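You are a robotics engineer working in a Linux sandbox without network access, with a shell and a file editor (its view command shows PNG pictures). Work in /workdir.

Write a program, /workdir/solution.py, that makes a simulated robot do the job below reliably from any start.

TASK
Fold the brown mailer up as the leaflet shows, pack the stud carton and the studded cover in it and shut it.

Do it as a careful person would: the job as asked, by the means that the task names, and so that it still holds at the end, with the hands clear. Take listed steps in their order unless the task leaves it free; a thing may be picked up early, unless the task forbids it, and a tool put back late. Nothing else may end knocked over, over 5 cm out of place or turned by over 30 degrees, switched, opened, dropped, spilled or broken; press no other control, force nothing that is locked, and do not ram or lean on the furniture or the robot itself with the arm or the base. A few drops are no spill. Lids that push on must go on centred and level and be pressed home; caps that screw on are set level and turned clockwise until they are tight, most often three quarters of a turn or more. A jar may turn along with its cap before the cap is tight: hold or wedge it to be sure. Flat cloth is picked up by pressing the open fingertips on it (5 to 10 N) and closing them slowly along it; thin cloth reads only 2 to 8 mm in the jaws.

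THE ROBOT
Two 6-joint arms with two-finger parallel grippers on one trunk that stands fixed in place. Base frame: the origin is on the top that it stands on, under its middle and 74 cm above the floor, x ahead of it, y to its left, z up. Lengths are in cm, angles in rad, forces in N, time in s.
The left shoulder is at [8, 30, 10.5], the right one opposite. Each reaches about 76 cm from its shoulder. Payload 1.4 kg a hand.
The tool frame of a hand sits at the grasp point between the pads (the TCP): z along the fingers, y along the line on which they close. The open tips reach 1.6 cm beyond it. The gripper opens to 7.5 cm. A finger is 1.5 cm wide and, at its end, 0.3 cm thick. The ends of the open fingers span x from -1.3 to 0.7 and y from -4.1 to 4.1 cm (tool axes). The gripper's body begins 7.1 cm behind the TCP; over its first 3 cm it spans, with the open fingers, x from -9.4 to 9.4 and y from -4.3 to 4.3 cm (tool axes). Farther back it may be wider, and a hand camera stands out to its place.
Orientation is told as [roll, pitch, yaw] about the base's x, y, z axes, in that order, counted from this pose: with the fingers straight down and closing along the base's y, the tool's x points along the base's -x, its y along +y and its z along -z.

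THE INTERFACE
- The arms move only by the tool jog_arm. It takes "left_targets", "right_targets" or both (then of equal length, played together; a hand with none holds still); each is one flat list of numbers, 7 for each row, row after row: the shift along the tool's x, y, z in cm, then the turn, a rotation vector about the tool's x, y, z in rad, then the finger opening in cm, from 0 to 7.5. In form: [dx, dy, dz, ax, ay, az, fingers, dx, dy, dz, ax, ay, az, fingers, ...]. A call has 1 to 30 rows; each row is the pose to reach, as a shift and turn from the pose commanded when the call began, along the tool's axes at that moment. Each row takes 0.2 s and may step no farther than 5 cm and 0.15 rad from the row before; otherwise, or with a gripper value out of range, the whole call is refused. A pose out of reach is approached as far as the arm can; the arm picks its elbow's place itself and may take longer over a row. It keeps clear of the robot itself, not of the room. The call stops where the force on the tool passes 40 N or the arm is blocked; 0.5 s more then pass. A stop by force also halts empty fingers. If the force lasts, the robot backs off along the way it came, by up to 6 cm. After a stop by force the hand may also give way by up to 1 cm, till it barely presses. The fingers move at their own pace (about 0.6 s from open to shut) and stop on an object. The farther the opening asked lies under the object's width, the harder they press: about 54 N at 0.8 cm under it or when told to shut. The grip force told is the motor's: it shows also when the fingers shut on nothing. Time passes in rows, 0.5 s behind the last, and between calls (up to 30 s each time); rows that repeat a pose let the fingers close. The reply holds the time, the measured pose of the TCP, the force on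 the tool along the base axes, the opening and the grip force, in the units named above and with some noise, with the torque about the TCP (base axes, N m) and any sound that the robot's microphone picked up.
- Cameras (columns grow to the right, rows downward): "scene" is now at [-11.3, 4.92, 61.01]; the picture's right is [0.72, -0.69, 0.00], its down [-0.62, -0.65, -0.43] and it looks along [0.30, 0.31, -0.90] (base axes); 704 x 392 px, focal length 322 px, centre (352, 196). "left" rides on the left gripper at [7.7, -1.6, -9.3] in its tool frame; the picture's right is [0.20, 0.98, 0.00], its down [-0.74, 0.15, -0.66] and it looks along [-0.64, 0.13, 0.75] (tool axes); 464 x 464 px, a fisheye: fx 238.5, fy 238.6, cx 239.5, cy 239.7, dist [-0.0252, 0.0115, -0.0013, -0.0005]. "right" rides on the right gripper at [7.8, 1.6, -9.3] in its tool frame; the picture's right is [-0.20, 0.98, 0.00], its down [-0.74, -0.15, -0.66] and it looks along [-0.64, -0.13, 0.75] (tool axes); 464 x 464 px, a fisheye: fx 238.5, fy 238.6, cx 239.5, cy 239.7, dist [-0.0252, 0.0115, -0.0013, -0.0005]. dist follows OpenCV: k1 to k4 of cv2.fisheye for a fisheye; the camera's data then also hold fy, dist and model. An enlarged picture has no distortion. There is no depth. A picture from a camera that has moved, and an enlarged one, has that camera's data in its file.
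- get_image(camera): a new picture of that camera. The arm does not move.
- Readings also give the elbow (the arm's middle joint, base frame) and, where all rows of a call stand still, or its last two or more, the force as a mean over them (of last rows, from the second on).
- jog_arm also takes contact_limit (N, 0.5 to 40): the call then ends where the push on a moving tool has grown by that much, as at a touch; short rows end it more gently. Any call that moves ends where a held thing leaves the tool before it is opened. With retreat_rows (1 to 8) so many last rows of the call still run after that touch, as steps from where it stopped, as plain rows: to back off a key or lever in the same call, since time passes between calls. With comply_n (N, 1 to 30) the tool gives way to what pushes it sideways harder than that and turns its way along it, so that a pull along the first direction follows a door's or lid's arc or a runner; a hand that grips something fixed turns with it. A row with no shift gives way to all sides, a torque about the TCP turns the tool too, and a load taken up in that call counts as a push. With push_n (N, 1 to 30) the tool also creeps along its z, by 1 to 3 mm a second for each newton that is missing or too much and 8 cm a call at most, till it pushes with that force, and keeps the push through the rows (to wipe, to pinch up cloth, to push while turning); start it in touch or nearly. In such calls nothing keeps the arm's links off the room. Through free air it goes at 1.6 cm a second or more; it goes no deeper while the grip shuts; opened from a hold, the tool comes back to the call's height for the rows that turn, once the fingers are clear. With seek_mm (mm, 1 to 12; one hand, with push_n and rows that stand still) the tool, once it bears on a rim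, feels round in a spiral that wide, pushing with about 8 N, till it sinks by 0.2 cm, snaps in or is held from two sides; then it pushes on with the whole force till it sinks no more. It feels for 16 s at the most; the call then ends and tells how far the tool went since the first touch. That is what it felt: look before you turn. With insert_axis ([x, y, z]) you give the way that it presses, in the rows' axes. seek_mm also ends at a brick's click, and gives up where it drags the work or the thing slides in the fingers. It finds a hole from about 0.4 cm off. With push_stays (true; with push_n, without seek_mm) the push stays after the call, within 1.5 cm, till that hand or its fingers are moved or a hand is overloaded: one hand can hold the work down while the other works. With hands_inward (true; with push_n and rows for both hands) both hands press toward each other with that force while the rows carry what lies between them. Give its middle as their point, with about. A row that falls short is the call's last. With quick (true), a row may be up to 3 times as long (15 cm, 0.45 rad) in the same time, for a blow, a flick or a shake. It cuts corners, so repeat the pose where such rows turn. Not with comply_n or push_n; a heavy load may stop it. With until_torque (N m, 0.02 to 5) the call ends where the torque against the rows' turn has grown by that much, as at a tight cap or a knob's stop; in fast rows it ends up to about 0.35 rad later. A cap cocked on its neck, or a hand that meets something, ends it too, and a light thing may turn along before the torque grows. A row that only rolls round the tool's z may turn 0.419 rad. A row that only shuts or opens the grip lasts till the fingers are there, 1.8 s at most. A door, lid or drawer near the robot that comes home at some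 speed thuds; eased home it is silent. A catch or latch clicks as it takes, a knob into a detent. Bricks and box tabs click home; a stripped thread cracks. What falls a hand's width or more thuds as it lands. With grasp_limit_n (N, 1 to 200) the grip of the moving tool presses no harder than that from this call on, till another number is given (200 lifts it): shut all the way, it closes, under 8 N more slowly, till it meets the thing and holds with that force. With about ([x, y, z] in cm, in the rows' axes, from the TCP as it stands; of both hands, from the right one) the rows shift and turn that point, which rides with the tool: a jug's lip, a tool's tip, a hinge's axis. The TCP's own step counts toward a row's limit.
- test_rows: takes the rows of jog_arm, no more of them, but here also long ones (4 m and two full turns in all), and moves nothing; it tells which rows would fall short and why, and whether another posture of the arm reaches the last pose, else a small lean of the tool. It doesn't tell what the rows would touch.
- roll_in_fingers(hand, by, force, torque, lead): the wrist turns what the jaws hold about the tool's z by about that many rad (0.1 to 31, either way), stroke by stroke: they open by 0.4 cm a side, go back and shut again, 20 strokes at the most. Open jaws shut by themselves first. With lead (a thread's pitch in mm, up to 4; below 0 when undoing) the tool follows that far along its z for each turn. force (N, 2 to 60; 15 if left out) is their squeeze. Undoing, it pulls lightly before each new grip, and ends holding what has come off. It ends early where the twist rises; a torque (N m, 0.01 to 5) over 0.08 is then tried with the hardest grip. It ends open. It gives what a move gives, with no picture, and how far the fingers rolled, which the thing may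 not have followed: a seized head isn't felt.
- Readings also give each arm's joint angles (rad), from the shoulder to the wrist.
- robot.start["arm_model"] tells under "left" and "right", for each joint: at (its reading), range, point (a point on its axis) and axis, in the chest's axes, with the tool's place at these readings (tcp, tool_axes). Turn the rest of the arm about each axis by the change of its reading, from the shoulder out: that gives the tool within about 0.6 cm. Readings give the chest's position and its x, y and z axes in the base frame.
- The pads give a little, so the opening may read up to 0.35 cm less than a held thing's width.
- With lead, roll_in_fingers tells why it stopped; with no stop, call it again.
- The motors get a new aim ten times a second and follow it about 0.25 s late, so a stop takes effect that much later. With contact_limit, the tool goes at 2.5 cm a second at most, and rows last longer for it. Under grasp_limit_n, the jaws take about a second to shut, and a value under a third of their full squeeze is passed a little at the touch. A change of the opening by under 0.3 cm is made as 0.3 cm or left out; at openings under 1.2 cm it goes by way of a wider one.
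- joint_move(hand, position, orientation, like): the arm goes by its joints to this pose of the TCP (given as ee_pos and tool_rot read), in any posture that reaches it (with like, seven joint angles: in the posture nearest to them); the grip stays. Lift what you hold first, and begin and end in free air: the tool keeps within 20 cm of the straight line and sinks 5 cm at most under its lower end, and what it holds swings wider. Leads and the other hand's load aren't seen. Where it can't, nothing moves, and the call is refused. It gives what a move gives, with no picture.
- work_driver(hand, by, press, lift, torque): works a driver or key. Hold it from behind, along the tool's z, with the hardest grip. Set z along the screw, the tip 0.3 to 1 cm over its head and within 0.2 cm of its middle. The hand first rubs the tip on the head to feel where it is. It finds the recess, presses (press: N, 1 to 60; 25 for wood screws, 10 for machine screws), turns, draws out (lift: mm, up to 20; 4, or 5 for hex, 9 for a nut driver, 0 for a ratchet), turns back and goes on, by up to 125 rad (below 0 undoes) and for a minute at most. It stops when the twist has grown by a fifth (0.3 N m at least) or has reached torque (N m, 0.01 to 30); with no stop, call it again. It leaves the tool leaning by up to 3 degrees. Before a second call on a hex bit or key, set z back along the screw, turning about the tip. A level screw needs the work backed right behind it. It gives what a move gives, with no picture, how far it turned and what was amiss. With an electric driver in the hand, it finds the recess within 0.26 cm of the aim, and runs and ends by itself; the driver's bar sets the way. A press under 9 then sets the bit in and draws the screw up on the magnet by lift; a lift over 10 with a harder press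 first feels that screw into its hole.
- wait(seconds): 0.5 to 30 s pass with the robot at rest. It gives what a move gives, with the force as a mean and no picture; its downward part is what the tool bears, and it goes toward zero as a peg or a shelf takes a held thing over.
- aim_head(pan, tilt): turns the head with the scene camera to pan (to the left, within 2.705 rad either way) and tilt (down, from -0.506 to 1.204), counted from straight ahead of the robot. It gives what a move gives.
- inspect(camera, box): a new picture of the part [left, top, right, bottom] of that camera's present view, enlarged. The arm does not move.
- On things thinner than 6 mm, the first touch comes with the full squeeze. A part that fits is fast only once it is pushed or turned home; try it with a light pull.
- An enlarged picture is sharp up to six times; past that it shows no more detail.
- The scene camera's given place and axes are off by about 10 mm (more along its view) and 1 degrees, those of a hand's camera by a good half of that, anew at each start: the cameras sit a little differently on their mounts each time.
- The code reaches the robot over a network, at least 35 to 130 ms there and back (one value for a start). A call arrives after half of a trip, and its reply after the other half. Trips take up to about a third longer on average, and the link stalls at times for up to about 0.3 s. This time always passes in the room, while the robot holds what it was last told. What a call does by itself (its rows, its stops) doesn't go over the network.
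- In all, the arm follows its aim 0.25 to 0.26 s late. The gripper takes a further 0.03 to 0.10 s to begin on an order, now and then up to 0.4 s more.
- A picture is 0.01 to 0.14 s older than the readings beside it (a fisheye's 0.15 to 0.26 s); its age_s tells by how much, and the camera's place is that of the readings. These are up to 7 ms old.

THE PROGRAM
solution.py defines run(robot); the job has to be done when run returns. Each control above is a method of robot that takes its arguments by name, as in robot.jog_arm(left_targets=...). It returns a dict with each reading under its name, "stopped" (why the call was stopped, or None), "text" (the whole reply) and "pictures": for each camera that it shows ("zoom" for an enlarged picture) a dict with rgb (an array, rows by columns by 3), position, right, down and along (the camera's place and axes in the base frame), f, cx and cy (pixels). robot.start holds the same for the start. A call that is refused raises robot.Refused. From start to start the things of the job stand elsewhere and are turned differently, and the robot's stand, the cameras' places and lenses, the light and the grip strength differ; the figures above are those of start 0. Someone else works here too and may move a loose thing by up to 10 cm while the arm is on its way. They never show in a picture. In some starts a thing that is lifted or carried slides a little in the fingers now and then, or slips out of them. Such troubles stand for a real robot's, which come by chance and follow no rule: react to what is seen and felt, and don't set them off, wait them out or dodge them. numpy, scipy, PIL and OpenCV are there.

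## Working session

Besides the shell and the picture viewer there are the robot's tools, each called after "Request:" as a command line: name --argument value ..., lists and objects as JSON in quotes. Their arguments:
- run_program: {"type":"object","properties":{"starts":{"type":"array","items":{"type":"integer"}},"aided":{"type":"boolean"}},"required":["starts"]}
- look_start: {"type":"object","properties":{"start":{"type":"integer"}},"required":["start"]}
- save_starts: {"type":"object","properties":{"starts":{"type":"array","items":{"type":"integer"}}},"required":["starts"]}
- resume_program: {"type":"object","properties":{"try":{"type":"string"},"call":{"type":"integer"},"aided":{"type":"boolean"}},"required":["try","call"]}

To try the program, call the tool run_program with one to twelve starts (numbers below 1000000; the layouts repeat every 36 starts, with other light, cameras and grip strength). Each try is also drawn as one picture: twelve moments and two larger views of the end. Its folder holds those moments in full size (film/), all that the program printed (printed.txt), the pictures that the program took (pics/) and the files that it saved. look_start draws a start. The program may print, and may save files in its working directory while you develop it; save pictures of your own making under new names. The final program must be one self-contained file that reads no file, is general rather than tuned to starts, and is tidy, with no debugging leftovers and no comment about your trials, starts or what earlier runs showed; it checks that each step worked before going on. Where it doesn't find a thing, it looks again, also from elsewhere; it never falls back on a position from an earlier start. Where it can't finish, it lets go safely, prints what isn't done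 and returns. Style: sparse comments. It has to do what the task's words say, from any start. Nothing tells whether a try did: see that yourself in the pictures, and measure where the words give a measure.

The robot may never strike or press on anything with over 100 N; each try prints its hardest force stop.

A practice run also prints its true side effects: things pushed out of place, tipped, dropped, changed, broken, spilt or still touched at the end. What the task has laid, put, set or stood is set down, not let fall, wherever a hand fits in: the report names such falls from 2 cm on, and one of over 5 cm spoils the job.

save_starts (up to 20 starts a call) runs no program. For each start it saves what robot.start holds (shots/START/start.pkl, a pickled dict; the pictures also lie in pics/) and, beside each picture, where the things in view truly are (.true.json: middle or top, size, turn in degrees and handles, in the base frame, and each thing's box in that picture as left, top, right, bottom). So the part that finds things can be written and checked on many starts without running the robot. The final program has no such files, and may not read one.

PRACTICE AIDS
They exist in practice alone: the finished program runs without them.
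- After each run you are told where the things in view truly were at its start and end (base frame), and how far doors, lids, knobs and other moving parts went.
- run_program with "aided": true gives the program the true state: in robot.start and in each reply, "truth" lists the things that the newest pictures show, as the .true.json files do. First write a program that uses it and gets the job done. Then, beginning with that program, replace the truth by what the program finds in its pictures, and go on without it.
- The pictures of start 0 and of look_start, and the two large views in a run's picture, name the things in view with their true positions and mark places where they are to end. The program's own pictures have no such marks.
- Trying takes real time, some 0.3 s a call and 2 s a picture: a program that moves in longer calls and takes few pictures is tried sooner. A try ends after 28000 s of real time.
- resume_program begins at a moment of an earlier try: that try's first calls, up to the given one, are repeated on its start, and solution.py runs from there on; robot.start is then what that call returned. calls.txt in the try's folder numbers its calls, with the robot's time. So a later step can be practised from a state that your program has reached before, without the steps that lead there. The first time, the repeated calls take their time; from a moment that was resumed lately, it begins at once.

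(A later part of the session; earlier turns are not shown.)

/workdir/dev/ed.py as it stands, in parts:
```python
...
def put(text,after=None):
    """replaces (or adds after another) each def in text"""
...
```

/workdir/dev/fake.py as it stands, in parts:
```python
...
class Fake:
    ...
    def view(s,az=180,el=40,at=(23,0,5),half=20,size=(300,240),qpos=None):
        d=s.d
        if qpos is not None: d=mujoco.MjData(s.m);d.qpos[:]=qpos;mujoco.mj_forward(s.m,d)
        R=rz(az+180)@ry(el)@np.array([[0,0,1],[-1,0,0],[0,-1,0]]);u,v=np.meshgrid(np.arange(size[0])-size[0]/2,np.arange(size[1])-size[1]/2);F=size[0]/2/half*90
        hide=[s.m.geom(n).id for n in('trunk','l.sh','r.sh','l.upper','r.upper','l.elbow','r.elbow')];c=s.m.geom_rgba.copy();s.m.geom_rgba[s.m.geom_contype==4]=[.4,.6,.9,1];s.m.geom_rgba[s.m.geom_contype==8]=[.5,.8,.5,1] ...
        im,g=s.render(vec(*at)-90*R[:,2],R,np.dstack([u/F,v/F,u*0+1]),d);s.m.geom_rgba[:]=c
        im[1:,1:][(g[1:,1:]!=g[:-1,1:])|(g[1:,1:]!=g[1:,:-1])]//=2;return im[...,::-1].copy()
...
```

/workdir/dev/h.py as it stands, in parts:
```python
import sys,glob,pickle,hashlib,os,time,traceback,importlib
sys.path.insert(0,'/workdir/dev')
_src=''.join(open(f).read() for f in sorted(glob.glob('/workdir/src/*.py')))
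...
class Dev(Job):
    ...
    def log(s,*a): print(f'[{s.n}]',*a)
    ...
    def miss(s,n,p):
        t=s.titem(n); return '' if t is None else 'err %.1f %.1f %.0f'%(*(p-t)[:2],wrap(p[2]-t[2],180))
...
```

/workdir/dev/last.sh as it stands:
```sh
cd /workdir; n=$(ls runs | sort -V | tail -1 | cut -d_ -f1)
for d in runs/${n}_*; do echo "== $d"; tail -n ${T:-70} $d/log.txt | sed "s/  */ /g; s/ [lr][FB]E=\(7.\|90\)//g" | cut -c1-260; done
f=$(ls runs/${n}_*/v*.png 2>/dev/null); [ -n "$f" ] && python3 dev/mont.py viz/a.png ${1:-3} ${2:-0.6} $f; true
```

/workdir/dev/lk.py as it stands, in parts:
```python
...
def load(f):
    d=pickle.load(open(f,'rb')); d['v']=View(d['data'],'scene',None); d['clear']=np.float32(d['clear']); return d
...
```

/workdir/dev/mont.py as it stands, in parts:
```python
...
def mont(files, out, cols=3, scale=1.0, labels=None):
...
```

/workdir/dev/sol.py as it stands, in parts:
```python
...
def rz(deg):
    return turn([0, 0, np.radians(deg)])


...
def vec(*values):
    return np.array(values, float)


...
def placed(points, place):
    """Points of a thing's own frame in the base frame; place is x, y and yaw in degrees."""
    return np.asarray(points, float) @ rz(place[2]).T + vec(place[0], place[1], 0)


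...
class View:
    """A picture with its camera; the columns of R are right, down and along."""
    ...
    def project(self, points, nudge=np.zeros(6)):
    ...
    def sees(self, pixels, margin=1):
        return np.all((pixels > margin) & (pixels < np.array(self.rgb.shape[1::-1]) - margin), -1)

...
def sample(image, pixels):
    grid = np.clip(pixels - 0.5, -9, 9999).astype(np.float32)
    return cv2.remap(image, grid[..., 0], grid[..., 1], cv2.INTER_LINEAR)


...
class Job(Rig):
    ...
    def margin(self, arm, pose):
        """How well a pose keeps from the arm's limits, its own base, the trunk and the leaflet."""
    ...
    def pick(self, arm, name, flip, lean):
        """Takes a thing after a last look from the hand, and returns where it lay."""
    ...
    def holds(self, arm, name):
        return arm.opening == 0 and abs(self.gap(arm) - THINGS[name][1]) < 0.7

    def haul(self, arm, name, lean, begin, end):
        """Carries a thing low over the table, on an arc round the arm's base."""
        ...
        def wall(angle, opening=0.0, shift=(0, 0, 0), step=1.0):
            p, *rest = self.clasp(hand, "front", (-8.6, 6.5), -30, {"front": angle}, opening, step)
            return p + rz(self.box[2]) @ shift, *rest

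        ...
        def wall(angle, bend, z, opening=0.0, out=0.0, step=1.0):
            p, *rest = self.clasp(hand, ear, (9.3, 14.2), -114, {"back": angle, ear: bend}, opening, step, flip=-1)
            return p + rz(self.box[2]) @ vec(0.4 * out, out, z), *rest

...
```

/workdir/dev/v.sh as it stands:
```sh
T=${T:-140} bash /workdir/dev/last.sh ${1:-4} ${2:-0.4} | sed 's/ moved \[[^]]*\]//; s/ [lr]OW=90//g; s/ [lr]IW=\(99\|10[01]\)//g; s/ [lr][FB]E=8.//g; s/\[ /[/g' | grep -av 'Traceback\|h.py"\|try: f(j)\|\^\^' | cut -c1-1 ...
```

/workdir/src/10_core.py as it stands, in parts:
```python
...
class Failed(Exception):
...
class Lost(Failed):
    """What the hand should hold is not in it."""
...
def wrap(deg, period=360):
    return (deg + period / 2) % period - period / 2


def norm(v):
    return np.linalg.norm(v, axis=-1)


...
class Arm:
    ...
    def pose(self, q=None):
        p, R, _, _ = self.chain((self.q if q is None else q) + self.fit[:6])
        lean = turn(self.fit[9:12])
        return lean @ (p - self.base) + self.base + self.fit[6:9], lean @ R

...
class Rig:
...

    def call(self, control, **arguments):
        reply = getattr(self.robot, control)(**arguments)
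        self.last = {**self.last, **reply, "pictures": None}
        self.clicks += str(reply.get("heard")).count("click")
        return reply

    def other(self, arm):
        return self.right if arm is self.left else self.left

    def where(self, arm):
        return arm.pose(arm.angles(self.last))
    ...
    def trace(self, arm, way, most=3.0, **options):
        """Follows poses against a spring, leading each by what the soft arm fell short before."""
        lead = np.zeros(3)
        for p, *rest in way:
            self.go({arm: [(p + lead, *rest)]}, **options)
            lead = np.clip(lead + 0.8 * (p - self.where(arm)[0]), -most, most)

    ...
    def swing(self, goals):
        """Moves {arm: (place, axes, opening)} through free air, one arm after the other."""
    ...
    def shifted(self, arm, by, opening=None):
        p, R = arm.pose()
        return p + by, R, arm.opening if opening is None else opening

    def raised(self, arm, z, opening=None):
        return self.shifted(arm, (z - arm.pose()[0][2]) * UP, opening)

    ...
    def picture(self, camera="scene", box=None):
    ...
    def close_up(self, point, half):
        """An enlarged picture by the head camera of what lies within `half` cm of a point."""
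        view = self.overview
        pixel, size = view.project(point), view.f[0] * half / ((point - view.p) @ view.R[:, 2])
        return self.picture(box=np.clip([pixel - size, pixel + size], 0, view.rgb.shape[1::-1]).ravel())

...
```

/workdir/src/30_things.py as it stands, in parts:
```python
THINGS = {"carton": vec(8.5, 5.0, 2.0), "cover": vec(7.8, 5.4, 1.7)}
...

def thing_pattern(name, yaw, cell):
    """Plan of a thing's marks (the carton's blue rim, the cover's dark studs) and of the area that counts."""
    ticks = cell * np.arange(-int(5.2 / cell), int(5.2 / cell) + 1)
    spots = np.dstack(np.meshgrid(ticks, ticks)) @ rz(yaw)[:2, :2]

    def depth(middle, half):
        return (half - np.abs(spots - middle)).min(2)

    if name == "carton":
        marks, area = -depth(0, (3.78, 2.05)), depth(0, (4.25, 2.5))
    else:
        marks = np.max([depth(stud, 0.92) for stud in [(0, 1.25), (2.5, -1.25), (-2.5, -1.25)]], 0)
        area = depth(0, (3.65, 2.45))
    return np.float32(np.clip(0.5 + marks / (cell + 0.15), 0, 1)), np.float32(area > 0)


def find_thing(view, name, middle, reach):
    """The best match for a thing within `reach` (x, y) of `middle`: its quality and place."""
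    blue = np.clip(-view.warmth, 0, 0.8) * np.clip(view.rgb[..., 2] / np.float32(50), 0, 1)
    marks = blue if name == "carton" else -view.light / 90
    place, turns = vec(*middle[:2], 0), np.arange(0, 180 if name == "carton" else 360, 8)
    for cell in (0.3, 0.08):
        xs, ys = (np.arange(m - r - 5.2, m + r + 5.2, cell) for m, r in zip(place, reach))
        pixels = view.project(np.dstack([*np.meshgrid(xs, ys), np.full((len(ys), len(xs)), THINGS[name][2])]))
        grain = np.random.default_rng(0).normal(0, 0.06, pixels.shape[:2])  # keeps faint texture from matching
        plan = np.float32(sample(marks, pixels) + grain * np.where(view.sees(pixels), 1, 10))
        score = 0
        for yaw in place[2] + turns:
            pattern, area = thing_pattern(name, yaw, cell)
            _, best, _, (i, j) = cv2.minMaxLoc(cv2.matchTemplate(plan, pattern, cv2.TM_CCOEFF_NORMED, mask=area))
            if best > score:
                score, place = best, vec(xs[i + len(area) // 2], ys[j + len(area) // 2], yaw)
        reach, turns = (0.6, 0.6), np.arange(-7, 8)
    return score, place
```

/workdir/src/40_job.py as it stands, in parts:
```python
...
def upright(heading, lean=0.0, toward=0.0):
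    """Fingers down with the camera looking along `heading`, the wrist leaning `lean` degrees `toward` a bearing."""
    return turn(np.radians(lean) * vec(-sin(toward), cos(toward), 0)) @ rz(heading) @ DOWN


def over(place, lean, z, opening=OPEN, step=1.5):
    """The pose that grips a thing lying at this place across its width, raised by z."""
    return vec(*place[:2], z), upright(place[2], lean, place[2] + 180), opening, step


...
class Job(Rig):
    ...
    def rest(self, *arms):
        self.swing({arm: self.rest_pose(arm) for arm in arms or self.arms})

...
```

```bash
cd /workdir; cat > dev/t_thing.py <<'E'
import sys; sys.path.insert(0,'dev')
from h import *; from rect import load; import json,re; from mont import mont
def cases(name):
    full={'cover':'studded cover','carton':'stud carton'}[name]
    for k in range(36):
        f=f'shots/{k}/pics/000_scene.png'; T=json.load(open(f[:-4]+'.true.json')); T=T if isinstance(T,list) else T['things']
        t=[t for t in T if t['name']==full]
        yield f,(22,0),(28,82),(vec(*t[0]['centre'][:2],t[0]['yaw']) if t else None)
    for d in ['056_start13','058_start13','063_start13','063_start17','063_start2','064_start12','064_start14','064_start24','064_start33','064_start9','083_start4','084_start4']:
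        for f in sorted(glob.glob(f'runs/{d}/pics/*.png')):
            c=json.load(open(f[:-4]+'.json')); p,a=np.array(c['position']),np.array(c['along']); hit=p+a*(1-p[2])/a[2]
            if 'zoom' in f and norm(hit-p)*c['cy']/c['f']<14: yield f,hit,(1.5,1.5),None
            elif ('left' in f or 'right' in f) and int(os.path.basename(f)[:3])>45 and p[2]<22: yield f,hit,(6,6),None
if __name__=='__main__':
    name=sys.argv[1]; out=[]; t0=time.time()
    for f,m,r,t in cases(name):
        c=load(f); v=View(c,'x',None); s,p=find_thing(v,name,m,r)
        xs=np.arange(-6,6,.15); P=placed(np.dstack([*np.meshgrid(xs,xs[10:-10]),np.full((len(xs)-20,len(xs)),1.7)]),p)
        out.append((s,f,p,t,sample(c['bgr'],v.project(P))))
    print(len(out),time.time()-t0)
    out.sort(key=lambda o:-o[0]); pickle.dump(out,open('/tmp/th.pkl','wb'))
    o=out[:168]; mont([x[4] for x in o],'viz/a.png',14,1,['%.0f%s'%(100*x[0],os.path.basename(x[1])[4]) for x in o])
E
cp src/30_things.py /tmp/30_old.py
python - <<'E'
import sys; sys.path.insert(0,'/workdir/dev')
from ed import *
put('''
def thing_pattern(name, yaw, cell):
    """Plan of a thing's marks (the carton's blue rim, the cover's studs) and of the area that counts."""
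    ticks = cell * np.arange(-int(5.2 / cell), int(5.2 / cell) + 1)
    spots = np.dstack(np.meshgrid(ticks, ticks)) @ rz(yaw)[:2, :2]

    def patch(middle, half):
        return np.float32(np.clip(0.5 + (half - np.abs(spots - middle)).min(2) / (cell + 0.15), 0, 1))

    if name == "carton":
        return 1 - patch(0, (3.78, 2.05)), patch(0, (4.25, 2.5)).round()
    shade = -0.4 * patch(0, (3.9, 2.7))
    for x, y in [(0, 1.25), (2.5, -1.25), (-2.5, -1.25)]:
        shade += patch((x, y), 0.92) + 0.5 * (patch((x, -y), 0.97) - patch((x, -y), 0.8))
    return stud_marks(shade, cell), patch(0, (4.15, 2.95)).round()

def stud_marks(shade, cell):
    """Small dark patches and the run of edges, which both outlast shadows."""
    dark = cv2.morphologyEx(shade, cv2.MORPH_TOPHAT, np.ones((int(1.4 / cell) * 2 + 1,) * 2))
    slope = np.dot(np.dstack(np.gradient(cv2.GaussianBlur(shade, (0, 0), 0.08 / cell), cell)), [1, 1j]) ** 2
    edges = slope / (np.abs(slope) + 0.1)
    return cv2.GaussianBlur(np.float32(np.dstack([np.clip(2 * dark, 0, 1), edges.real, edges.imag])), (0, 0), 0.15 / cell)

def find_thing(view, name, middle, reach):
    """The best match for a thing within `reach` (x, y) of `middle`: its quality and place."""
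    blue = np.clip(-view.warmth, 0, 0.8) * np.clip(view.rgb[..., 2] / np.float32(50), 0, 1)
    place, turns = vec(*middle[:2], 0), np.arange(0, 180 if name == "carton" else 360, 8)
    for cell in (0.3, 0.08):
        xs, ys = (np.arange(m - r - 5.2, m + r + 5.2, cell) for m, r in zip(place, reach))
        pixels = view.project(np.dstack([*np.meshgrid(xs, ys), np.full((len(ys), len(xs)), THINGS[name][2])]))
        plan = sample(blue, pixels) if name == "carton" else stud_marks(sample(-np.log(view.light), pixels), cell)
        grain = np.random.default_rng(0).normal(0, 0.06, plan.shape)  # keeps faint texture from matching
        grain[~view.sees(pixels)] *= 10
        plan, score = np.float32(plan + grain), 0
        for yaw in place[2] + turns:
            pattern, area = thing_pattern(name, yaw, cell)
            _, best, _, (i, j) = cv2.minMaxLoc(cv2.matchTemplate(plan, pattern, cv2.TM_CCOEFF_NORMED, mask=area))
            if best > score:
                score, place = best, vec(xs[i + len(area) // 2], ys[j + len(area) // 2], yaw)
        reach, turns = (0.6, 0.6), np.arange(-7, 8)
    return score, place
''')
E
python dev/t_thing.py cover
```

```text
195 137.48929405212402
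```

View /workdir/viz/a.png

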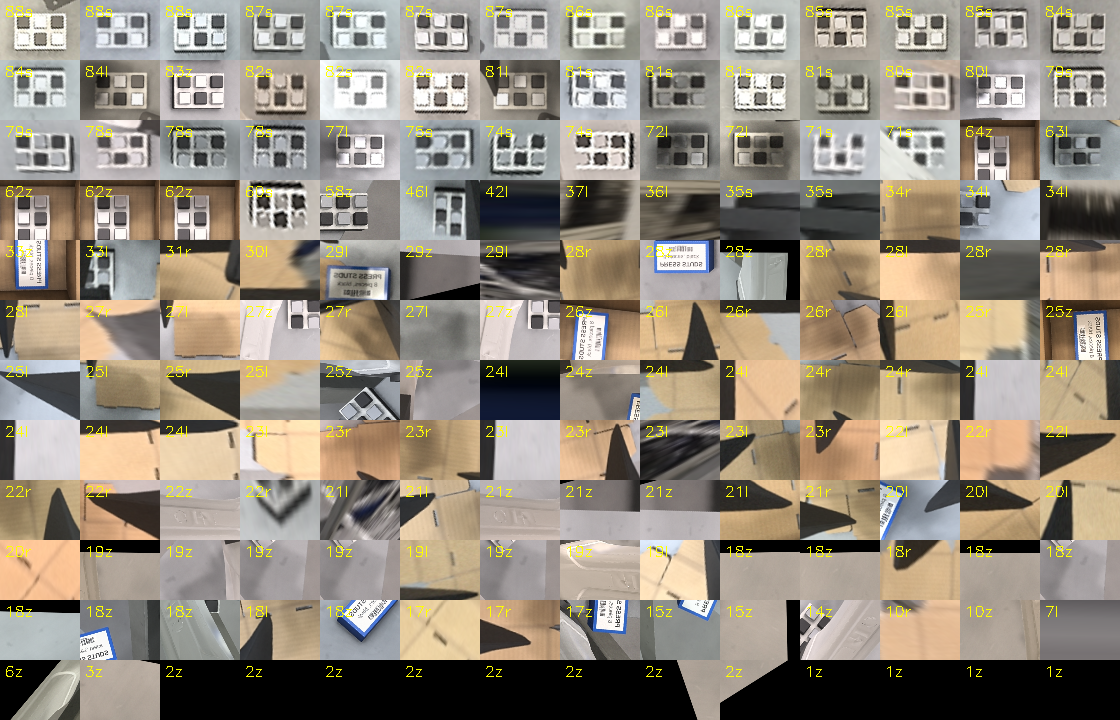

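```bash
cd /workdir; cat > /tmp/a.py <<'E'
import sys; sys.path.insert(0,'dev')
from h import *; from rect import load; from mont import mont
for f in ['446_scene','447_zoom','477_scene','478_zoom','521_zoom','483_left','526_left']:
    c=load(f'runs/084_start4/pics/{f}.png'); v=View(c,'x',None); t=time.process_time()
    print(f,find_thing(v,'cover',*(((22,0),(28,82)) if 'scene' in f else ((13.5,41.7),(5,5)))),'%.1f'%(time.process_time()-t))
out=pickle.load(open('/tmp/th.pkl','rb'))
for s,f,p,t,_ in out:
    if t is not None and (norm((p-t)[:2])>2.5 or abs(wrap(p[2]-t[2],180))>5 or s<.7): print('shot',f,'%.2f'%s,p,t)
    if t is None and .45<s<.7: print(f,'%.2f'%s,p,find_thing(View(load(f),'x',None),'cover',p,(6,6)))
E
python /tmp/a.py
```

```text
446_scene (0.4107770025730133, array([ 12.02,  40.72, 162.  ])) 2.2
447_zoom (0.35182225704193115, array([ 12.72,  43.22, 345.  ])) 0.5
477_scene (0.6800433993339539, array([ 12.02,  40.72, 162.  ])) 2.2
478_zoom (0.7054170966148376, array([ 12.04,  40.76, 162.  ])) 0.5
521_zoom (0.6341603398323059, array([ 11.88,  40.9 , 162.  ])) 0.5
483_left (0.8358858227729797, array([ 13.62,  40.92, 159.  ])) 0.5
526_left (0.8149222135543823, array([ 14.06,  40.92, 160.  ])) 0.5
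shot shots/12/pics/000_scene.png 0.80 [ 23.56  45.5  213.  ] [  22.4   43.1 -146. ]
runs/058_start13/pics/431_zoom.png 0.64 [28.77  0.23 90.  ] (0.8305451273918152, array([27.51, -1.03,  0.  ]))
runs/063_start2/pics/085_left.png 0.63 [ 28.17  10.12 302.  ] (0.6327056884765625, array([ 28.19,  10.12, 302.  ]))
runs/058_start13/pics/411_zoom.png 0.62 [28.74  0.2  90.  ] (0.8265448808670044, array([27.56, -1.06,  0.  ]))
runs/058_start13/pics/442_zoom.png 0.62 [28.71  0.24 90.  ] (0.8266265392303467, array([27.53, -1.02,  0.  ]))
runs/058_start13/pics/420_zoom.png 0.62 [28.74  0.24 90.  ] (0.8200732469558716, array([27.56, -1.02,  0.  ]))
shot shots/30/pics/000_scene.png 0.60 [ 33.68  67.42 349.  ] [ 34.8  64.5 -11. ]
runs/064_start33/pics/149_zoom.png 0.58 [31.7  37.38 61.  ] (0.8153486847877502, array([ 30.44,  35.14, 241.  ]))
runs/063_start2/pics/055_left.png 0.46 [ 27.56  13.   210.  ] (0.5530361533164978, array([ 27.06,  11.42, 301.  ]))
shot shots/35/pics/000_scene.png 0.35 [42.98 71.54 51.  ] [ 17.1  43.5 -65. ]
shot shots/10/pics/000_scene.png 0.35 [44.26 74.76 50.  ] [ 18.9  45.4 -97. ]
```

```bash
cd /workdir; python - <<'E'
import sys; sys.path.insert(0,'/workdir/dev')
from ed import *
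put('''
    def spot_thing(self, name, view):
        score, place = find_thing(view, name, *(((22, 20), (28, 60)) if view.camera == "scene" else (view.p, (18, 18))))
        if score > 0.45 and view.camera == "scene":
            score, place = find_thing(self.close_up(vec(*place[:2], 1), 11), name, place, (3, 3))
        self.log(name, view.camera, round(score, 2), place, self.miss(name, place))
        expected = name in self.things and norm((place - self.things[name])[:2]) < 2.5
        if score < (0.56 if expected else 0.66):
            return False
        self.things[name] = place
        return True

    def locate_thing(self, name):
        """Finds a thing, where it was last first. The left arm, which may hide it, moves between the looks."""
        searches = [[vec(18, 35, 0), vec(20, -15, 0), vec(4, 55, 0)]]
        if name in self.things:
            searches.insert(0, [self.things[name] * [1, 1, 0]])
        for spots in searches:
            for x, y, heading in [(26, 46, 20), (32, 22, -10), (14, 60, 60), (20, 42, 40), (12, 47, 70)]:
                self.swing({self.left: (vec(x, y, 13), upright(heading), OPEN)})
                if (any(self.spot_thing(name, self.aim(spot)) for spot in spots)
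                        or self.spot_thing(name, self.picture("left"))):
                    return self.rest()
        raise Failed(f"the {name} was not found")

    def set_down(self, arm, name, place, lean, floor):
        self.trace(arm, [over(place, lean, floor + 1.2, 0), over(place, lean, floor - 0.2, 0, TOUCH)], 1, loaded=True)
        self.rep(arm)
        if not self.holds(arm, name):
            raise Lost(f"the {name} slipped out")
        self.things[name], self.thwarted = place, []

    def transfer(self, arm, name, flip, lean, goal, gate=None):
        """Moves a thing to the goal, from the gate on over the box's wall. Ends at rest, whatever came of it."""
        def over_box():
            return gate is not None and norm((arm.pose()[0] - self.box)[:2]) < 17

        try:
            self.haul(arm, name, lean, self.pick(arm, name, flip, lean), goal if gate is None else gate)
            if gate is not None:
                self.go({arm: [over(gate, lean, 8, 0, 2.5), over(goal, lean, 8, 0, 2.5)]}, loaded=True)
            self.set_down(arm, name, goal, lean, 0 if gate is None else THICK)
        except Failed as failure:
            self.log("LOST", failure)
            if not isinstance(failure, Lost):
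                self.thwarted.append((name, arm, lean))
            if self.holds(arm, name):
                if over_box():
                    self.go({arm: [self.raised(arm, 8), over(gate, lean, 8, 0)]})
                self.go({arm: [self.raised(arm, 1.2), (*self.raised(arm, 0), TOUCH)]})
        self.go({arm: [self.shifted(arm, 0, max(self.gap(arm), THINGS[name][1] + 1.2))]}, hold=2)
        with suppress(Failed):
            self.go({arm: [self.raised(arm, 9 if over_box() else 6)]}, grasp_limit_n=200)
            if over_box():
                self.go({arm: [over(gate, lean, 9, arm.opening, 2.5)]})
        self.rest(arm)
''')
put('''
    def call(self, control, **arguments):
        try:
            reply = getattr(self.robot, control)(**arguments)
        except self.robot.Refused as refusal:
            raise Failed(str(refusal)) from refusal
        self.last = {**self.last, **reply, "pictures": None}
        self.clicks += str(reply.get("heard")).count("click")
        return reply
''')
E
grep -rhao "Refused.*" runs/*/log.txt | cut -c1-200 | sort | uniq -c | head; grep -rhao "STOP.*" runs/0[5-8]*/log.txt | sed 's/[0-9.]\+/N/g' | cut -c1-220 | sort | uniq -c | head
```

```text
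      1 Refused(got["refused"])
      1 Refused: row 1 steps farther than a row can; nothing moved
      2 STOP stopped in row N (left hand): the force on the tool passed its limit at N N (the readings are from after the stop); the commanded pose is now the measured one
      3 STOP stopped in row N (left hand): the held thing left the tool; the commanded pose is now the measured one
      1 STOP stopped in row N (right hand): the force on the tool passed its limit at N N (the readings are from after the stop); the commanded pose is now the measured one
      2 STOP stopped in row N (right hand): the held thing left the tool; the commanded pose is now the measured one
```

```bash
cd /workdir; python - <<'E'
import sys; sys.path.insert(0,'/workdir/dev')
from ed import *
put('''
    def call(self, control, **arguments):
        reply = getattr(self.robot, control)(**arguments)
        self.last = {**self.last, **reply, "pictures": None}
        self.clicks += str(reply.get("heard")).count("click")
        return reply
''')
E
cat > /tmp/a.py <<'E'
import sys; sys.path.insert(0,'dev')
from h import *
st=pickle.load(open('shots/4/start.pkl','rb'))
class R: start=st
j=Job(R)
for x, y, heading in [(26, 46, 20), (32, 22, -10), (14, 60, 60), (20, 42, 40), (12, 47, 70),(22,44,40),(13,50,70)]:
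    print(x,y,heading,j.margin(j.left,(vec(x,y,13),upright(heading))))
E
python /tmp/a.py; cat solution.py
```

```text
26 46 20 2.0996994308070174
32 22 -10 1.9989002518156909
14 60 60 1.6077816140303938
20 42 40 2.0300031775361296
12 47 70 2.0032312003421118
22 44 40 2.145844204428903
13 50 70 2.1443964907322246
import sys; sys.path.insert(0,'/workdir/dev')
from h import *
def main(j):
    j.pack('cover',3.9); j.mark('filled'); j.shut(); j.mark('done')
run=dev(main)
```

Request:
resume_program --try "083_start4" --call 387 --aided true

```text
start 4: the program ran to its end; ended at 1134 s after 177 calls; force stops 0; side effects: spares box on the floor; sp studs on the floor; sp cover on the floor; picture: runs/085_start4/film.png
truly, at the start (base frame, cm): brown mailer middle [22.8, 8.7, 0.2], turned 63.0 degrees; stud carton middle [27.4, 37.9, 1.0], turned -33.0 degrees; brown mailer inside top [22.4, 8.9, 0.3], turned 63.0 degrees; studded cover middle [10.5, 47.9, 0.9], turned 165.0 degrees; brown mailer right inner wall middle [32.2, 27.0, 0.2], turned to 0.0 degrees (shut 90.0, open 0.0); brown mailer right wall top middle [30.7, 24.1, 0.2], turned to 0.0 degrees (shut 90.0, open 0.0); brown mailer right outer wall middle [29.1, 21.1, 0.2], turned to 0.0 degrees (shut 90.0, open 0.0); brown mailer right front ear middle [36.9, 16.3, 0.2], turned to -0.0 degrees (shut 90.0, open 0.0); brown mailer right back ear middle [20.7, 24.6, 0.2], turned to 0.0 degrees (shut 90.0, open 0.0); brown mailer front wall middle [31.0, 4.5, 0.2], turned to 0.0 degrees (shut 90.0, open 0.0); brown mailer left front ear middle [24.8, -7.2, 0.2], turned to -0.0 degrees (shut 90.0, open 0.0); brown mailer right lid wing middle [11.9, 27.7, 0.2], turned to 0.0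 degrees (shut 90.0, open 0.0); brown mailer back wall middle [14.6, 12.9, 0.2], turned to -0.0 degrees (shut 90.0, open 0.0); brown mailer left inner wall middle [13.4, -9.7, 0.2], turned to 0.0 degrees (shut 90.0, open 0.0); brown mailer left wall top middle [14.9, -6.7, 0.2], turned to 0.0 degrees (shut 90.0, open 0.0); brown mailer left outer wall middle [16.5, -3.7, 0.2], turned to 0.0 degrees (shut 90.0, open 0.0)
truly, at the end (base frame, cm): studded cover middle [66.2, 13.3, -73.1], turned 97.0 degrees
truly, parts that move: brown mailer right inner wall turns from 90 (shut) to 0 (open) degrees: 0 at the start, 0 to 99.8 on the way, 96.5 at the end; brown mailer right wall top turns from 90 (shut) to 0 (open) degrees: 0 at the start, 0 to 83 on the way, 82.8 at the end; brown mailer right outer wall turns from 90 (shut) to 0 (open) degrees: 0 at the start, 0 to 90.4 on the way, 89.6 at the end; brown mailer right front ear turns from 90 (shut) to 0 (open) degrees: -0 at the start, -0 to 89.5 on the way, 89.5 at the end; brown mailer right back ear turns from 90 (shut) to 0 (open) degrees: 0 at the start, 0 to 0 on the way, 0 at the end; brown mailer front wall turns from 90 (shut) to 0 (open) degrees: 0 at the start, 0 to 89.7 on the way, 89.7 at the end; brown mailer left front ear turns from 90 (shut) to 0 (open) degrees: -0 at the start, -0 to 89.5 on the way, 89.5 at the end; brown mailer right lid wing turns from 90 (shut) to 0 (open) degrees: 0 at the start, 0 to 145.5 on the way, 83.2 at the end
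```

```bash
cd /workdir; bash dev/v.sh 4 0.4 | head -90
```

```text
== runs/085_start4
[389] LOOK 0.013 err [0.24 0.07 0.31] FW=90/89 BW=90/90 0.2s
[391] cover scene 0.34 [14.18 44.18 343. ] err 0.7 2.5 2
[392] cover left 0.72 [13.52 41.77 160. ] err 0.0 0.1 -1
[392] park cover left 2.7371390304644674 180 -15 [30. 26. 105.]
[395] hand cover 0.8244163990020752 [13.28 41.69 160. ] err -0.2 -0.0 -1
 l p [13.31 41.71 0.16] dp [-0.29 -0.04 -0.04] dR [-0.3 0.4 -0.1] F [-0.3, -0.5, 1.2] op 5.36
 l p [30.06 25.95 0.12] dp [-0.09 0.1 0.26] dR [-0.3 -0. 0.1] F [-0.9, 0.5, 4.0] op 5.36
[408] LOOK 0.015 err [0.27 0.08 0.13] FW=90/89 BW=91/90 0.3s
[411] cover scene 0.86 [30.18 25.8 286. ] err -0.0 0.1 0
[414] hand cover 0.7003269791603088 [30.24 25.78 285. ] err 0.0 0.1 -1
 l p [30.29 25.7 0.1 ] dp [0.02 -0.04 0.05] dR [-0.1 -0. -0. ] F [0.8, 2.4, 3.3] op 5.35
 l p [28.49 -3.59 0.39] dp [-0.06 0.11 0.19] dR [-0.2 0. 0.3] F [-0.7, 0.8, 1.9] op 5.35
[429] LOOK 0.013 err [0.28 0.07 0.25] FW=90/89 BW=91/90 0.2s
[432] cover scene 0.87 [28.46 -3.6 350. ] err 0.2 0.1 0
[432] MARK filled t=847 box [27.1 -7.4 -10. ] FW=89 BW=90 lWT=81 rWT=81 lIW=98 rIW=98
[432] MARK begin folding the right wing t=847 box [27.1 -7.4 -10. ] FW=89 BW=90 lWT=81 rWT=81 lIW=98 rIW=98
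[434] LOOK 0.008 err [0.27 0.18 0.38] FW=90/89 BW=91/90 0.2s
[435] held tip [-2.09 10.72 3.77] F[-1.4, -1.4, 0.2] op 0.86 box [27.1 -7.3 -10. ] FW=89 BW=90 lWT=81 rWT=81 rIW=98
[437] LOOK 0.009 err [0.2 0.11 0.48] FW=90/89 BW=91/90 0.2s
[439] poked tip [2.72 8.95 11.29] F[-3.4, -6.1, 0.4] op 6.01 box [27.9 6. -6. ] tilt 1 FW=89 BW=91 lWT=81 rWT=81 rIW=98 LID=4 rWG=97
[444] pinched tip [4.03 6.22 11.89] F[-1.1, -2.9, -0.5] op 2.23 box [28.2 6.4 -5. ] tilt 1 FW=89 BW=90 lWT=81 rWT=81 rIW=98 rWG=144
[447] LOOK 0.011 err [0.17 0.11 -0.26] FW=90/89 BW=92/90 rWG=90/84 0.7s
[447] MARK begin folding the tuck flap t=889 box [28.2 6.4 -5. ] tilt 1 FW=89 BW=90 lWT=81 rWT=81 rIW=98 rWG=84
[450] LOOK 0.014 err [0.15 0.06 -0.21] FW=90/89 BW=91/90 0.2s
[452] LOOK 0.036 err [0.15 -0.04 0.08] FW=90/89 BW=91/90 0.3s
[453] held tip [-1.98 10.75 3.76] F[-0.3, 0.5, 1.3] op 0.86 box [28.1 6.1 -5. ] FW=89 BW=90 lWT=81 rWT=82 lIW=98 rWG=84
[455] LOOK 0.009 err [0.27 0.01 0.85] FW=90/89 BW=91/90 0.2s
[457] clasped tip [6.16 6.75 21.42] F[-2.4, 2.6, -0.2] op 0.2 box [27.6 -5.9 6. ] FW=89 BW=90 lWT=81 rWT=81 lIW=98 LID=-2 rWG=84
[463] turned tip [3.34 6.87 16.82] F[-1.4, -3.9, 1.0] op 0.2 box [28. -5.9 5. ] FW=90 BW=90 lWT=81 rWT=81 lIW=98 rWG=84 FLAP=111
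[469] LOOK 0.005 err [0.27 -0.05 -0.04] FW=90/90 BW=91/90 FLAP=64/64 0.7s
[469] MARK begin folding the left wing t=945 box [27.8 -5.9 6. ] FW=90 BW=90 lWT=81 rWT=81 lIW=98 rWG=84 FLAP=64
[471] LOOK 0.005 err [0.26 0.03 0.02] FW=90/90 BW=91/90 FLAP=64/64 0.3s
[473] poked tip [2.84 9.08 11.24] F[-1.4, 5.8, -0.9] op 5.99 box [27.7 -6.7 6. ] FW=90 BW=91 lWT=81 rWT=81 lIW=98 LID=4 lWG=97 rWG=84 FLAP=64
[478] pinched tip [3.97 6.34 11.82] F[-2.1, 1.8, 0.1] op 2.23 box [27.9 -6.9 5. ] FW=90 BW=91 lWT=81 rWT=81 lIW=98 LID=-2 lWG=145 rWG=84 FLAP=64
[481] LOOK 0.005 err [0.27 -0.06 0.12] FW=90/90 BW=92/91 FLAP=64/64 lWG=86/85 0.8s
[481] MARK begin tucking the lid in t=974 box [27.9 -6.8 5. ] FW=90 BW=91 lWT=81 rWT=81 lIW=98 lWG=85 rWG=84 FLAP=64
[484] LOOK 0.012 err [0.27 -0.01 0.06] FW=90/90 BW=92/91 FLAP=64/64 0.3s
[486] LOOK 0.012 err [0.27 0.01 -0.1 ] FW=90/90 BW=92/91 FLAP=64/64 0.3s
[487] poke tip [7.23 1.01 18.06] F[1.9, -0.4, 6.0] op 4.81 box [27.9 -6.8 5. ] FW=90 BW=91 lWT=81 rWT=81 lIW=98 rIW=98 lWG=85 rWG=84 FLAP=95
 [489] MOVED carton [28.6 -10.4 5. ] [27.1 -10.6 5. ]
 [489] MOVED cover [28.1 -2.9 5. ] [26.6 -3.1 5. ]
[497] pressed tip [2. -0.87 12.05] F[-2.3, 4.0, 14.6] op 7.04 box [25.7 -7.5 1. ] tilt 1 FW=90 BW=90 lWT=81 rWT=81 lIW=98 rIW=98 LID=15 lWG=85 rWG=84 FLAP=84
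 [498] MOVED carton [26. -11.2 1. ] [23.6 -10.1 1. ]
 [498] MOVED cover [26.2 -3.6 1. ] [23.8 -2.4 1. ]
 [498] MOVED box [25.7 -7.5 1. ] [23.3 -6.4 1. ]
 [499] MOVED carton [23.6 -10.1 1. ] [37.2 0.3 10. ]
 [499] MOVED cover [23.8 -2.4 1. ] [36.2 8.1 13. ]
 [499] MOVED box [23.3 -6.4 1. ] [36.5 4.4 14. ]
[500] LOOK 0.036 err [0.22 0.37 0.52] FW=90/90 BW=87/89 FLAP=96/70 LID=14/8 0.8s
[500] MARK begin tucking the lid in t=1014 box [36.5 4.4 14. ] FW=90 BW=89 lWT=81 rWT=82 lIW=98 rIW=98 LID=8 lWG=68 rWG=84 FLAP=70
[504] LOOK 0.033 err [0.18 0.41 1. ] FW=90/90 BW=87/89 LID=14/8 0.3s
[505] held tip [-2.06 10.52 3.77] F[-0.7, 0.2, 2.2] op 0.86 box [36.5 4.3 14. ] FW=90 BW=89 lWT=81 rWT=82 lIW=98 rIW=98 LID=8 lWG=68 rWG=84 FLAP=70
[509] LOOK 0.027 err [0.27 0.28 1.22] FW=90/90 BW=86/89 LID=15/8 0.3s
 [511] TIGHT arms 41.5 trunk 15.6 own 0.6
[512] LOOK 0.030 err [0.25 0.19 0.54] FW=90/90 BW=88/89 LID=12/8 0.3s
[514] LOOK 0.027 err [0.24 0.16 0.43] FW=90/90 BW=89/89 LID=11/8 0.3s
[515] poke tip [7.11 1.02 18.24] F[2.9, -1.9, 5.0] op 4.81 box [27.7 -6.2 5. ] FW=90 BW=89 lWT=81 rWT=82 lIW=98 rIW=97 LID=10 lWG=68 rWG=84 FLAP=80
 [519] MOVED carton [27.5 -10.5 2. ] [25.7 -10.8 5. ]
 [519] MOVED cover [27.7 -2.6 5. ] [25.6 -2.7 8. ]
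 [519] MOVED box [27.4 -6.3 5. ] [25.4 -6.5 8. ]
[526] pressed tip [2.07 -0.86 12.15] F[-0.6, 4.7, 15.3] op 7.0 box [25.6 -7.2 3. ] FW=90 BW=90 lWT=95 rWT=82 lIW=85 rIW=97 LID=13 lWG=72 rWG=84 FLAP=85
 [527] MOVED carton [25.5 -11.6 0. ] [23.6 -10.7 3. ]
 [527] MOVED cover [26.1 -3.5 3. ] [23.6 -2.6 6. ]
 [527] MOVED box [25.6 -7.2 3. ] [23.3 -6.3 7. ]
 [528] MOVED carton [23.6 -10.7 3. ] [36.2 2.3 2. ]
 [528] MOVED cover [23.6 -2.6 6. ] [36.7 10.9 6. ]
 [528] MOVED box [23.3 -6.3 7. ] [35.8 7.5 6. ]
[529] LOOK 0.039 err [0.21 0.26 0.67] FW=90/90 BW=87/89 FLAP=95/69 LID=14/9 0.7s
[529] MARK begin tucking the lid in t=1067 box [35.8 7.5 6. ] FW=90 BW=89 lWT=94 rWT=82 lIW=86 rIW=97 LID=9 lWG=66 rWG=84 FLAP=69
[533] LOOK 0.084 err [0.24 0.38 2. ] FW=90/90 BW=87/89 LID=13/9 0.3s
[534] held tip [-2.27 10.7 3.76] F[-0.9, -1.8, 0.3] op 0.86 box [35.8 7.2 7. ] FW=90 BW=89 lWT=94 rWT=83 lIW=86 rIW=97 LID=9 lWG=66 rWG=83 FLAP=69
[538] LOOK 0.031 err [0.24 0.31 1.2 ] FW=90/90 BW=87/90 LID=15/9 0.3s
 [540] TIGHT arms 41.5 trunk 15.6 own 0.6
[541] LOOK 0.032 err [0.23 0.15 0.49] FW=90/90 BW=88/90 LID=13/9 0.3s
[543] LOOK 0.030 err [0.21 0.15 0.32] FW=90/90 BW=88/90 LID=13/9 0.3s
[544] poke tip [7.2 0.92 18.14] F[2.3, -1.2, 5.5] op 4.81 box [27.6 -6.1 6. ] FW=90 BW=90 lWT=94 rWT=83 lIW=86 rIW=97 LID=10 lWG=66 rWG=83 FLAP=82
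[555] pressed tip [2.09 -1.21 12.23] F[-1.2, 3.4, 14.2] op 6.98 box [25.6 -7.5 3. ] FW=90 BW=90 lWT=95 rWT=83 lIW=85 rIW=97 LID=13 lWG=66 rWG=83 FLAP=85
 [556] MOVED carton [25.8 -12.9 -1. ] [23.6 -11.7 1. ]
 [556] MOVED cover [26.9 -3.9 3. ] [24.5 -2.7 4. ]
 [556] MOVED box [25.6 -7.5 3. ] [23.1 -6.3 5. ]
 [557] MOVED carton [23.6 -11.7 1. ] [44.5 0.5 132. ]
 [557] MOVED cover [24.5 -2.7 4. ] [66.2 13.3 97. ]
 [557] MOVED box [23.1 -6.3 5. ] [43.8 -4.2 160. ]
 [557] TXT ['heard: thud, thud, thud']
[558] LOOK 1.004 err [-13.33 -3.96 -151.91] FW=90/90 BW=124/91 FLAP=126/73 LID=54/11 3.5s
[558] MARK begin tucking the lid in t=1122 box [43.8 -4.2 160. ] tilt 90 FW=90 BW=91 lWT=94 rWT=83 lIW=86 rIW=96 LID=11 lWG=66 rWG=83 FLAP=73
[560] LOOK 0.019 err [-4.44 -26.03 -142.46] FW=90/90 BW=123/91 FLAP=126/73 LID=54/11 0.3s
[560] FAILED ev/sol.py", line 1154, in lay
 self.bring(arm, goal)
```

View /workdir/viz/a.png

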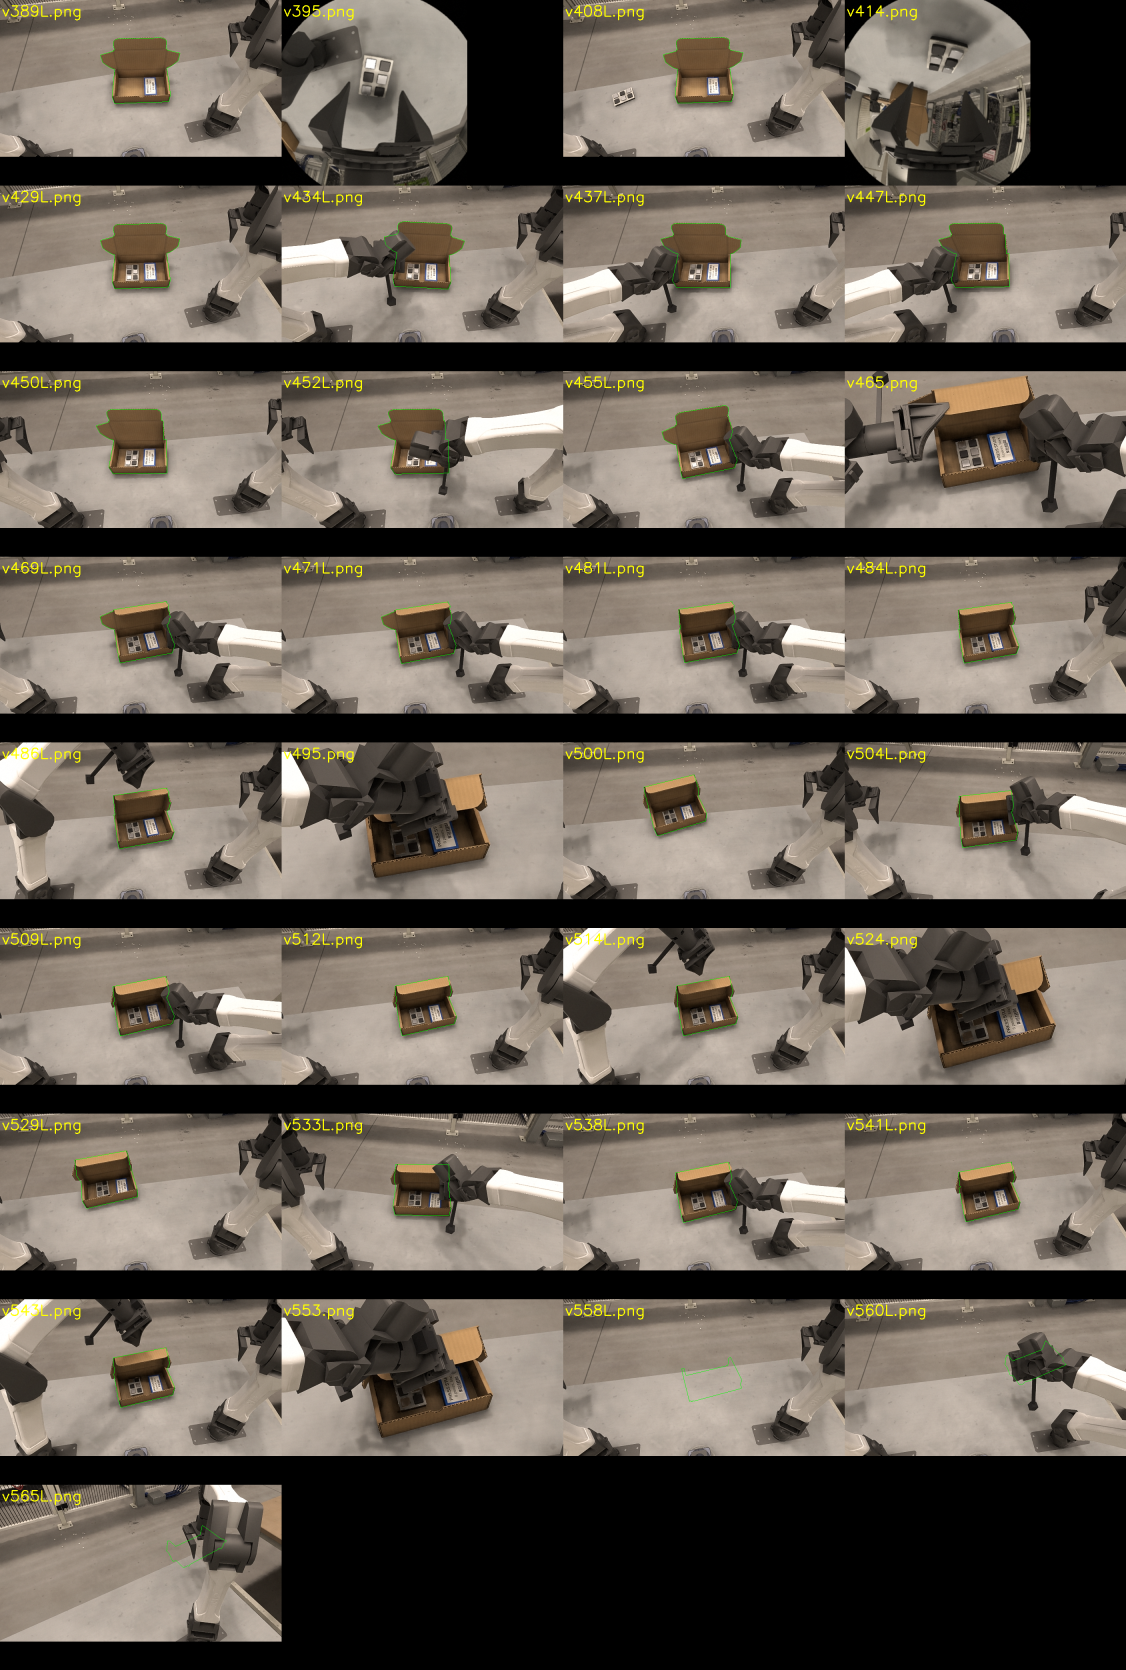

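```bash
cd /workdir; for d in $(grep -al 'LID=[89][0-9]' runs/*/log.txt runs/*/printed.txt 2>/dev/null); do echo == $d; done; d=$(grep -al 'LID=[89][0-9]' runs/*/log.txt | tail -1); grep -a 'WG=' $d | sed 's/  */ /g; s/ [lr]OW=90//g; s/ [lr][FB]E=..//g' | cut -c1-210 | tail -32; grep -a -h 'WG=1[3-9][0-9]' -A1 runs/*/log.txt runs/*/printed.txt | sed 's/  */ /g; s/ [lr]\(OW\|IW\|WT\)=[0-9]*//g; s/ [lr][FB]E=..//g; s/box \[[^]]*\]//' | cut -c1-150 | tail -30
```

```text
== runs/059_start13/log.txt
== runs/060_start13/log.txt
== runs/061_start13/log.txt
[364] . tip [-4.39 0.12 7.07] F[0.7, -3.6, 3.3] op 0.0 box [26.7 -5.7 6. ] FW=89 BW=91 lWT=78 rWT=81 lIW=101 rIW=98 LID=85 lWG=89 rWG=90 FLAP=94
[365] . tip [-4.49 0.06 6.49] F[0.6, -1.6, 3.1] op 0.0 box [26.7 -5.7 6. ] FW=89 BW=91 lWT=78 rWT=81 lIW=101 rIW=98 LID=88 lWG=89 rWG=90 FLAP=92
[366] . tip [-4.48 0.06 5.94] F[0.2, -1.7, 3.5] op 0.0 box [26.7 -5.7 6. ] FW=89 BW=91 lWT=78 rWT=81 lIW=101 rIW=98 LID=91 lWG=89 rWG=90 FLAP=89
[367] . tip [-4.45 0.07 5.92] F[0.6, -3.0, 6.5] op 0.0 box [26.7 -5.7 6. ] FW=89 BW=91 lWT=78 rWT=81 lIW=101 rIW=98 LID=91 lWG=89 rWG=90 FLAP=89
[368] . tip [-4.54 0.11 5.8 ] F[1.2, -2.8, 9.5] op 0.0 box [26.7 -5.7 6. ] FW=89 BW=91 lWT=78 rWT=81 lIW=101 rIW=98 LID=91 lWG=89 rWG=90 FLAP=89
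[369] . tip [-4.45 0.07 5.84] F[-1.3, -1.3, 11.3] op 0.0 box [26.7 -5.7 6. ] FW=89 BW=91 lWT=78 rWT=81 lIW=101 rIW=98 LID=91 lWG=89 rWG=90 FLAP=88
[371] . tip [-4.31 -0.12 10.39] F[-2.8, 3.2, -2.9] op 0.0 box [26.7 -5.7 6. ] FW=89 BW=91 lWT=78 rWT=81 lIW=101 rIW=98 LID=91 lWG=89 rWG=90 FLAP=89
[372] MARK done t=1010 box [26.7 -5.7 6. ] FW=89 BW=91 lWT=78 rWT=81 lIW=101 rIW=98 LID=91 lWG=89 rWG=90 FLAP=89
[374] later box [26.7 -5.7 6. ] FW=89 BW=91 lWT=78 rWT=81 lIW=101 rIW=98 LID=91 lWG=89 rWG=90 FLAP=89
[279] 2.2 0.2 tip [ 6.27 6.4 11.92] F[-3.1, 1.8, -0.4] op 2.28  FW=89 BW=91 lWG=152 FLAP=64
[280] 1.8 0.5 tip [ 6.07 6.36 11.8 ] F[-2.8, 2.0, -0.8] op 1.8  FW=89 BW=91 lWG=158 FLAP=64
[281] 1.4 0.9 tip [ 6.16 6.37 11.83] F[-2.3, 1.4, 0.4] op 1.34  FW=89 BW=91 lWG=164 FLAP=64
[284] out tip [ 6.35 14.01 11.93] F[2.0, -2.9, -1.2] op 5.5  FW=89 BW=91 lWG=78 FLAP=64
--
[282] 1.4 0.9 tip [ 6.16 6.37 11.83] F[-2.5, 1.5, 0.4] op 1.34  FW=89 BW=91 lWG=164 FLAP=64
[283] open tip [ 6.24 6.3 11.84] F[3.0, 0.4, -1.5] op 3.0  FW=89 BW=91 lWG=145 FLAP=64
[284] open tip [ 6.29 6.44 11.6 ] F[3.4, 0.0, -0.4] op 4.49  FW=89 BW=91 lWG=132 FLAP=64
[285] open tip [ 6.3 6.36 11.81] F[3.5, -1.5, -0.6] op 6.0  FW=89 BW=91 lWG=96 FLAP=64
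--
[289] 1.4 0.6 tip [ 5.97 6.51 11.81] F[-2.8, 1.0, 1.2] op 1.27  FW=89 BW=91 lWG=165 FLAP=64
[291] open tip [ 6.13 6.41 11.57] F[2.6, -0.6, -0.3] op 3.0  FW=89 BW=91 lWG=144 FLAP=64
[292] open tip [ 6.28 6.39 11.86] F[2.9, -0.2, -1.6] op 4.49  FW=89 BW=91 lWG=133 FLAP=64
[293] open tip [ 6.22 6.44 11.76] F[2.9, -1.3, -0.5] op 6.0  FW=89 BW=91 lWG=99 FLAP=64
--
[297] 0.9 0.9 tip [ 6.23 6.32 11.74] F[-1.8, -0.1, -2.3] op 1.2  FW=90 BW=91 lWG=169 FLAP=65
[299] open tip [ 6.11 6.36 11.65] F[1.9, 0.2, -0.8] op 2.95  FW=89 BW=90 lWG=143 FLAP=65
[300] open tip [ 6.19 6.27 11.68] F[2.9, -0.6, -1.0] op 4.46  FW=89 BW=90 lWG=128 FLAP=65
--
[318] pinched tip [ 4.01 6.32 11.83] F[2.0, -1.1, 0.3] op 2.21  tilt 1 FW=89 BW=91 rWG=152
[319] wing  tilt 1 FW=89 BW=91 rWG=90
--
[343] pinched tip [ 4.12 6.36 11.81] F[2.7, 3.0, 0.5] op 2.28  FW=90 BW=91 LID=2 lWG=151 rWG=90 FLAP=63
[344] wing  FW=90 BW=91 lWG=89 rWG=90 FLAP=63
--
[444] pinched tip [ 4.03 6.22 11.89] F[-1.1, -2.9, -0.5] op 2.23  tilt 1 FW=89 BW=90 rWG=144
[447] LOOK 0.011 err [ 0.17 0.11 -0.26] moved [0.37 0.81 1.26] FW=90/89 BW=92/90 rWG=90/84 0.7s
--
[478] pinched tip [ 3.97 6.34 11.82] F[-2.1, 1.8, 0.1] op 2.23  FW=90 BW=91 LID=-2 lWG=145 rWG=84 FLAP=64
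[481] LOOK 0.005 err [ 0.27 -0.06 0.12] moved [ 0.21 -0.79 -0.9 ] FW=90/90 BW=92/91 FLAP=64/64 lWG=86/85 0.8s
```

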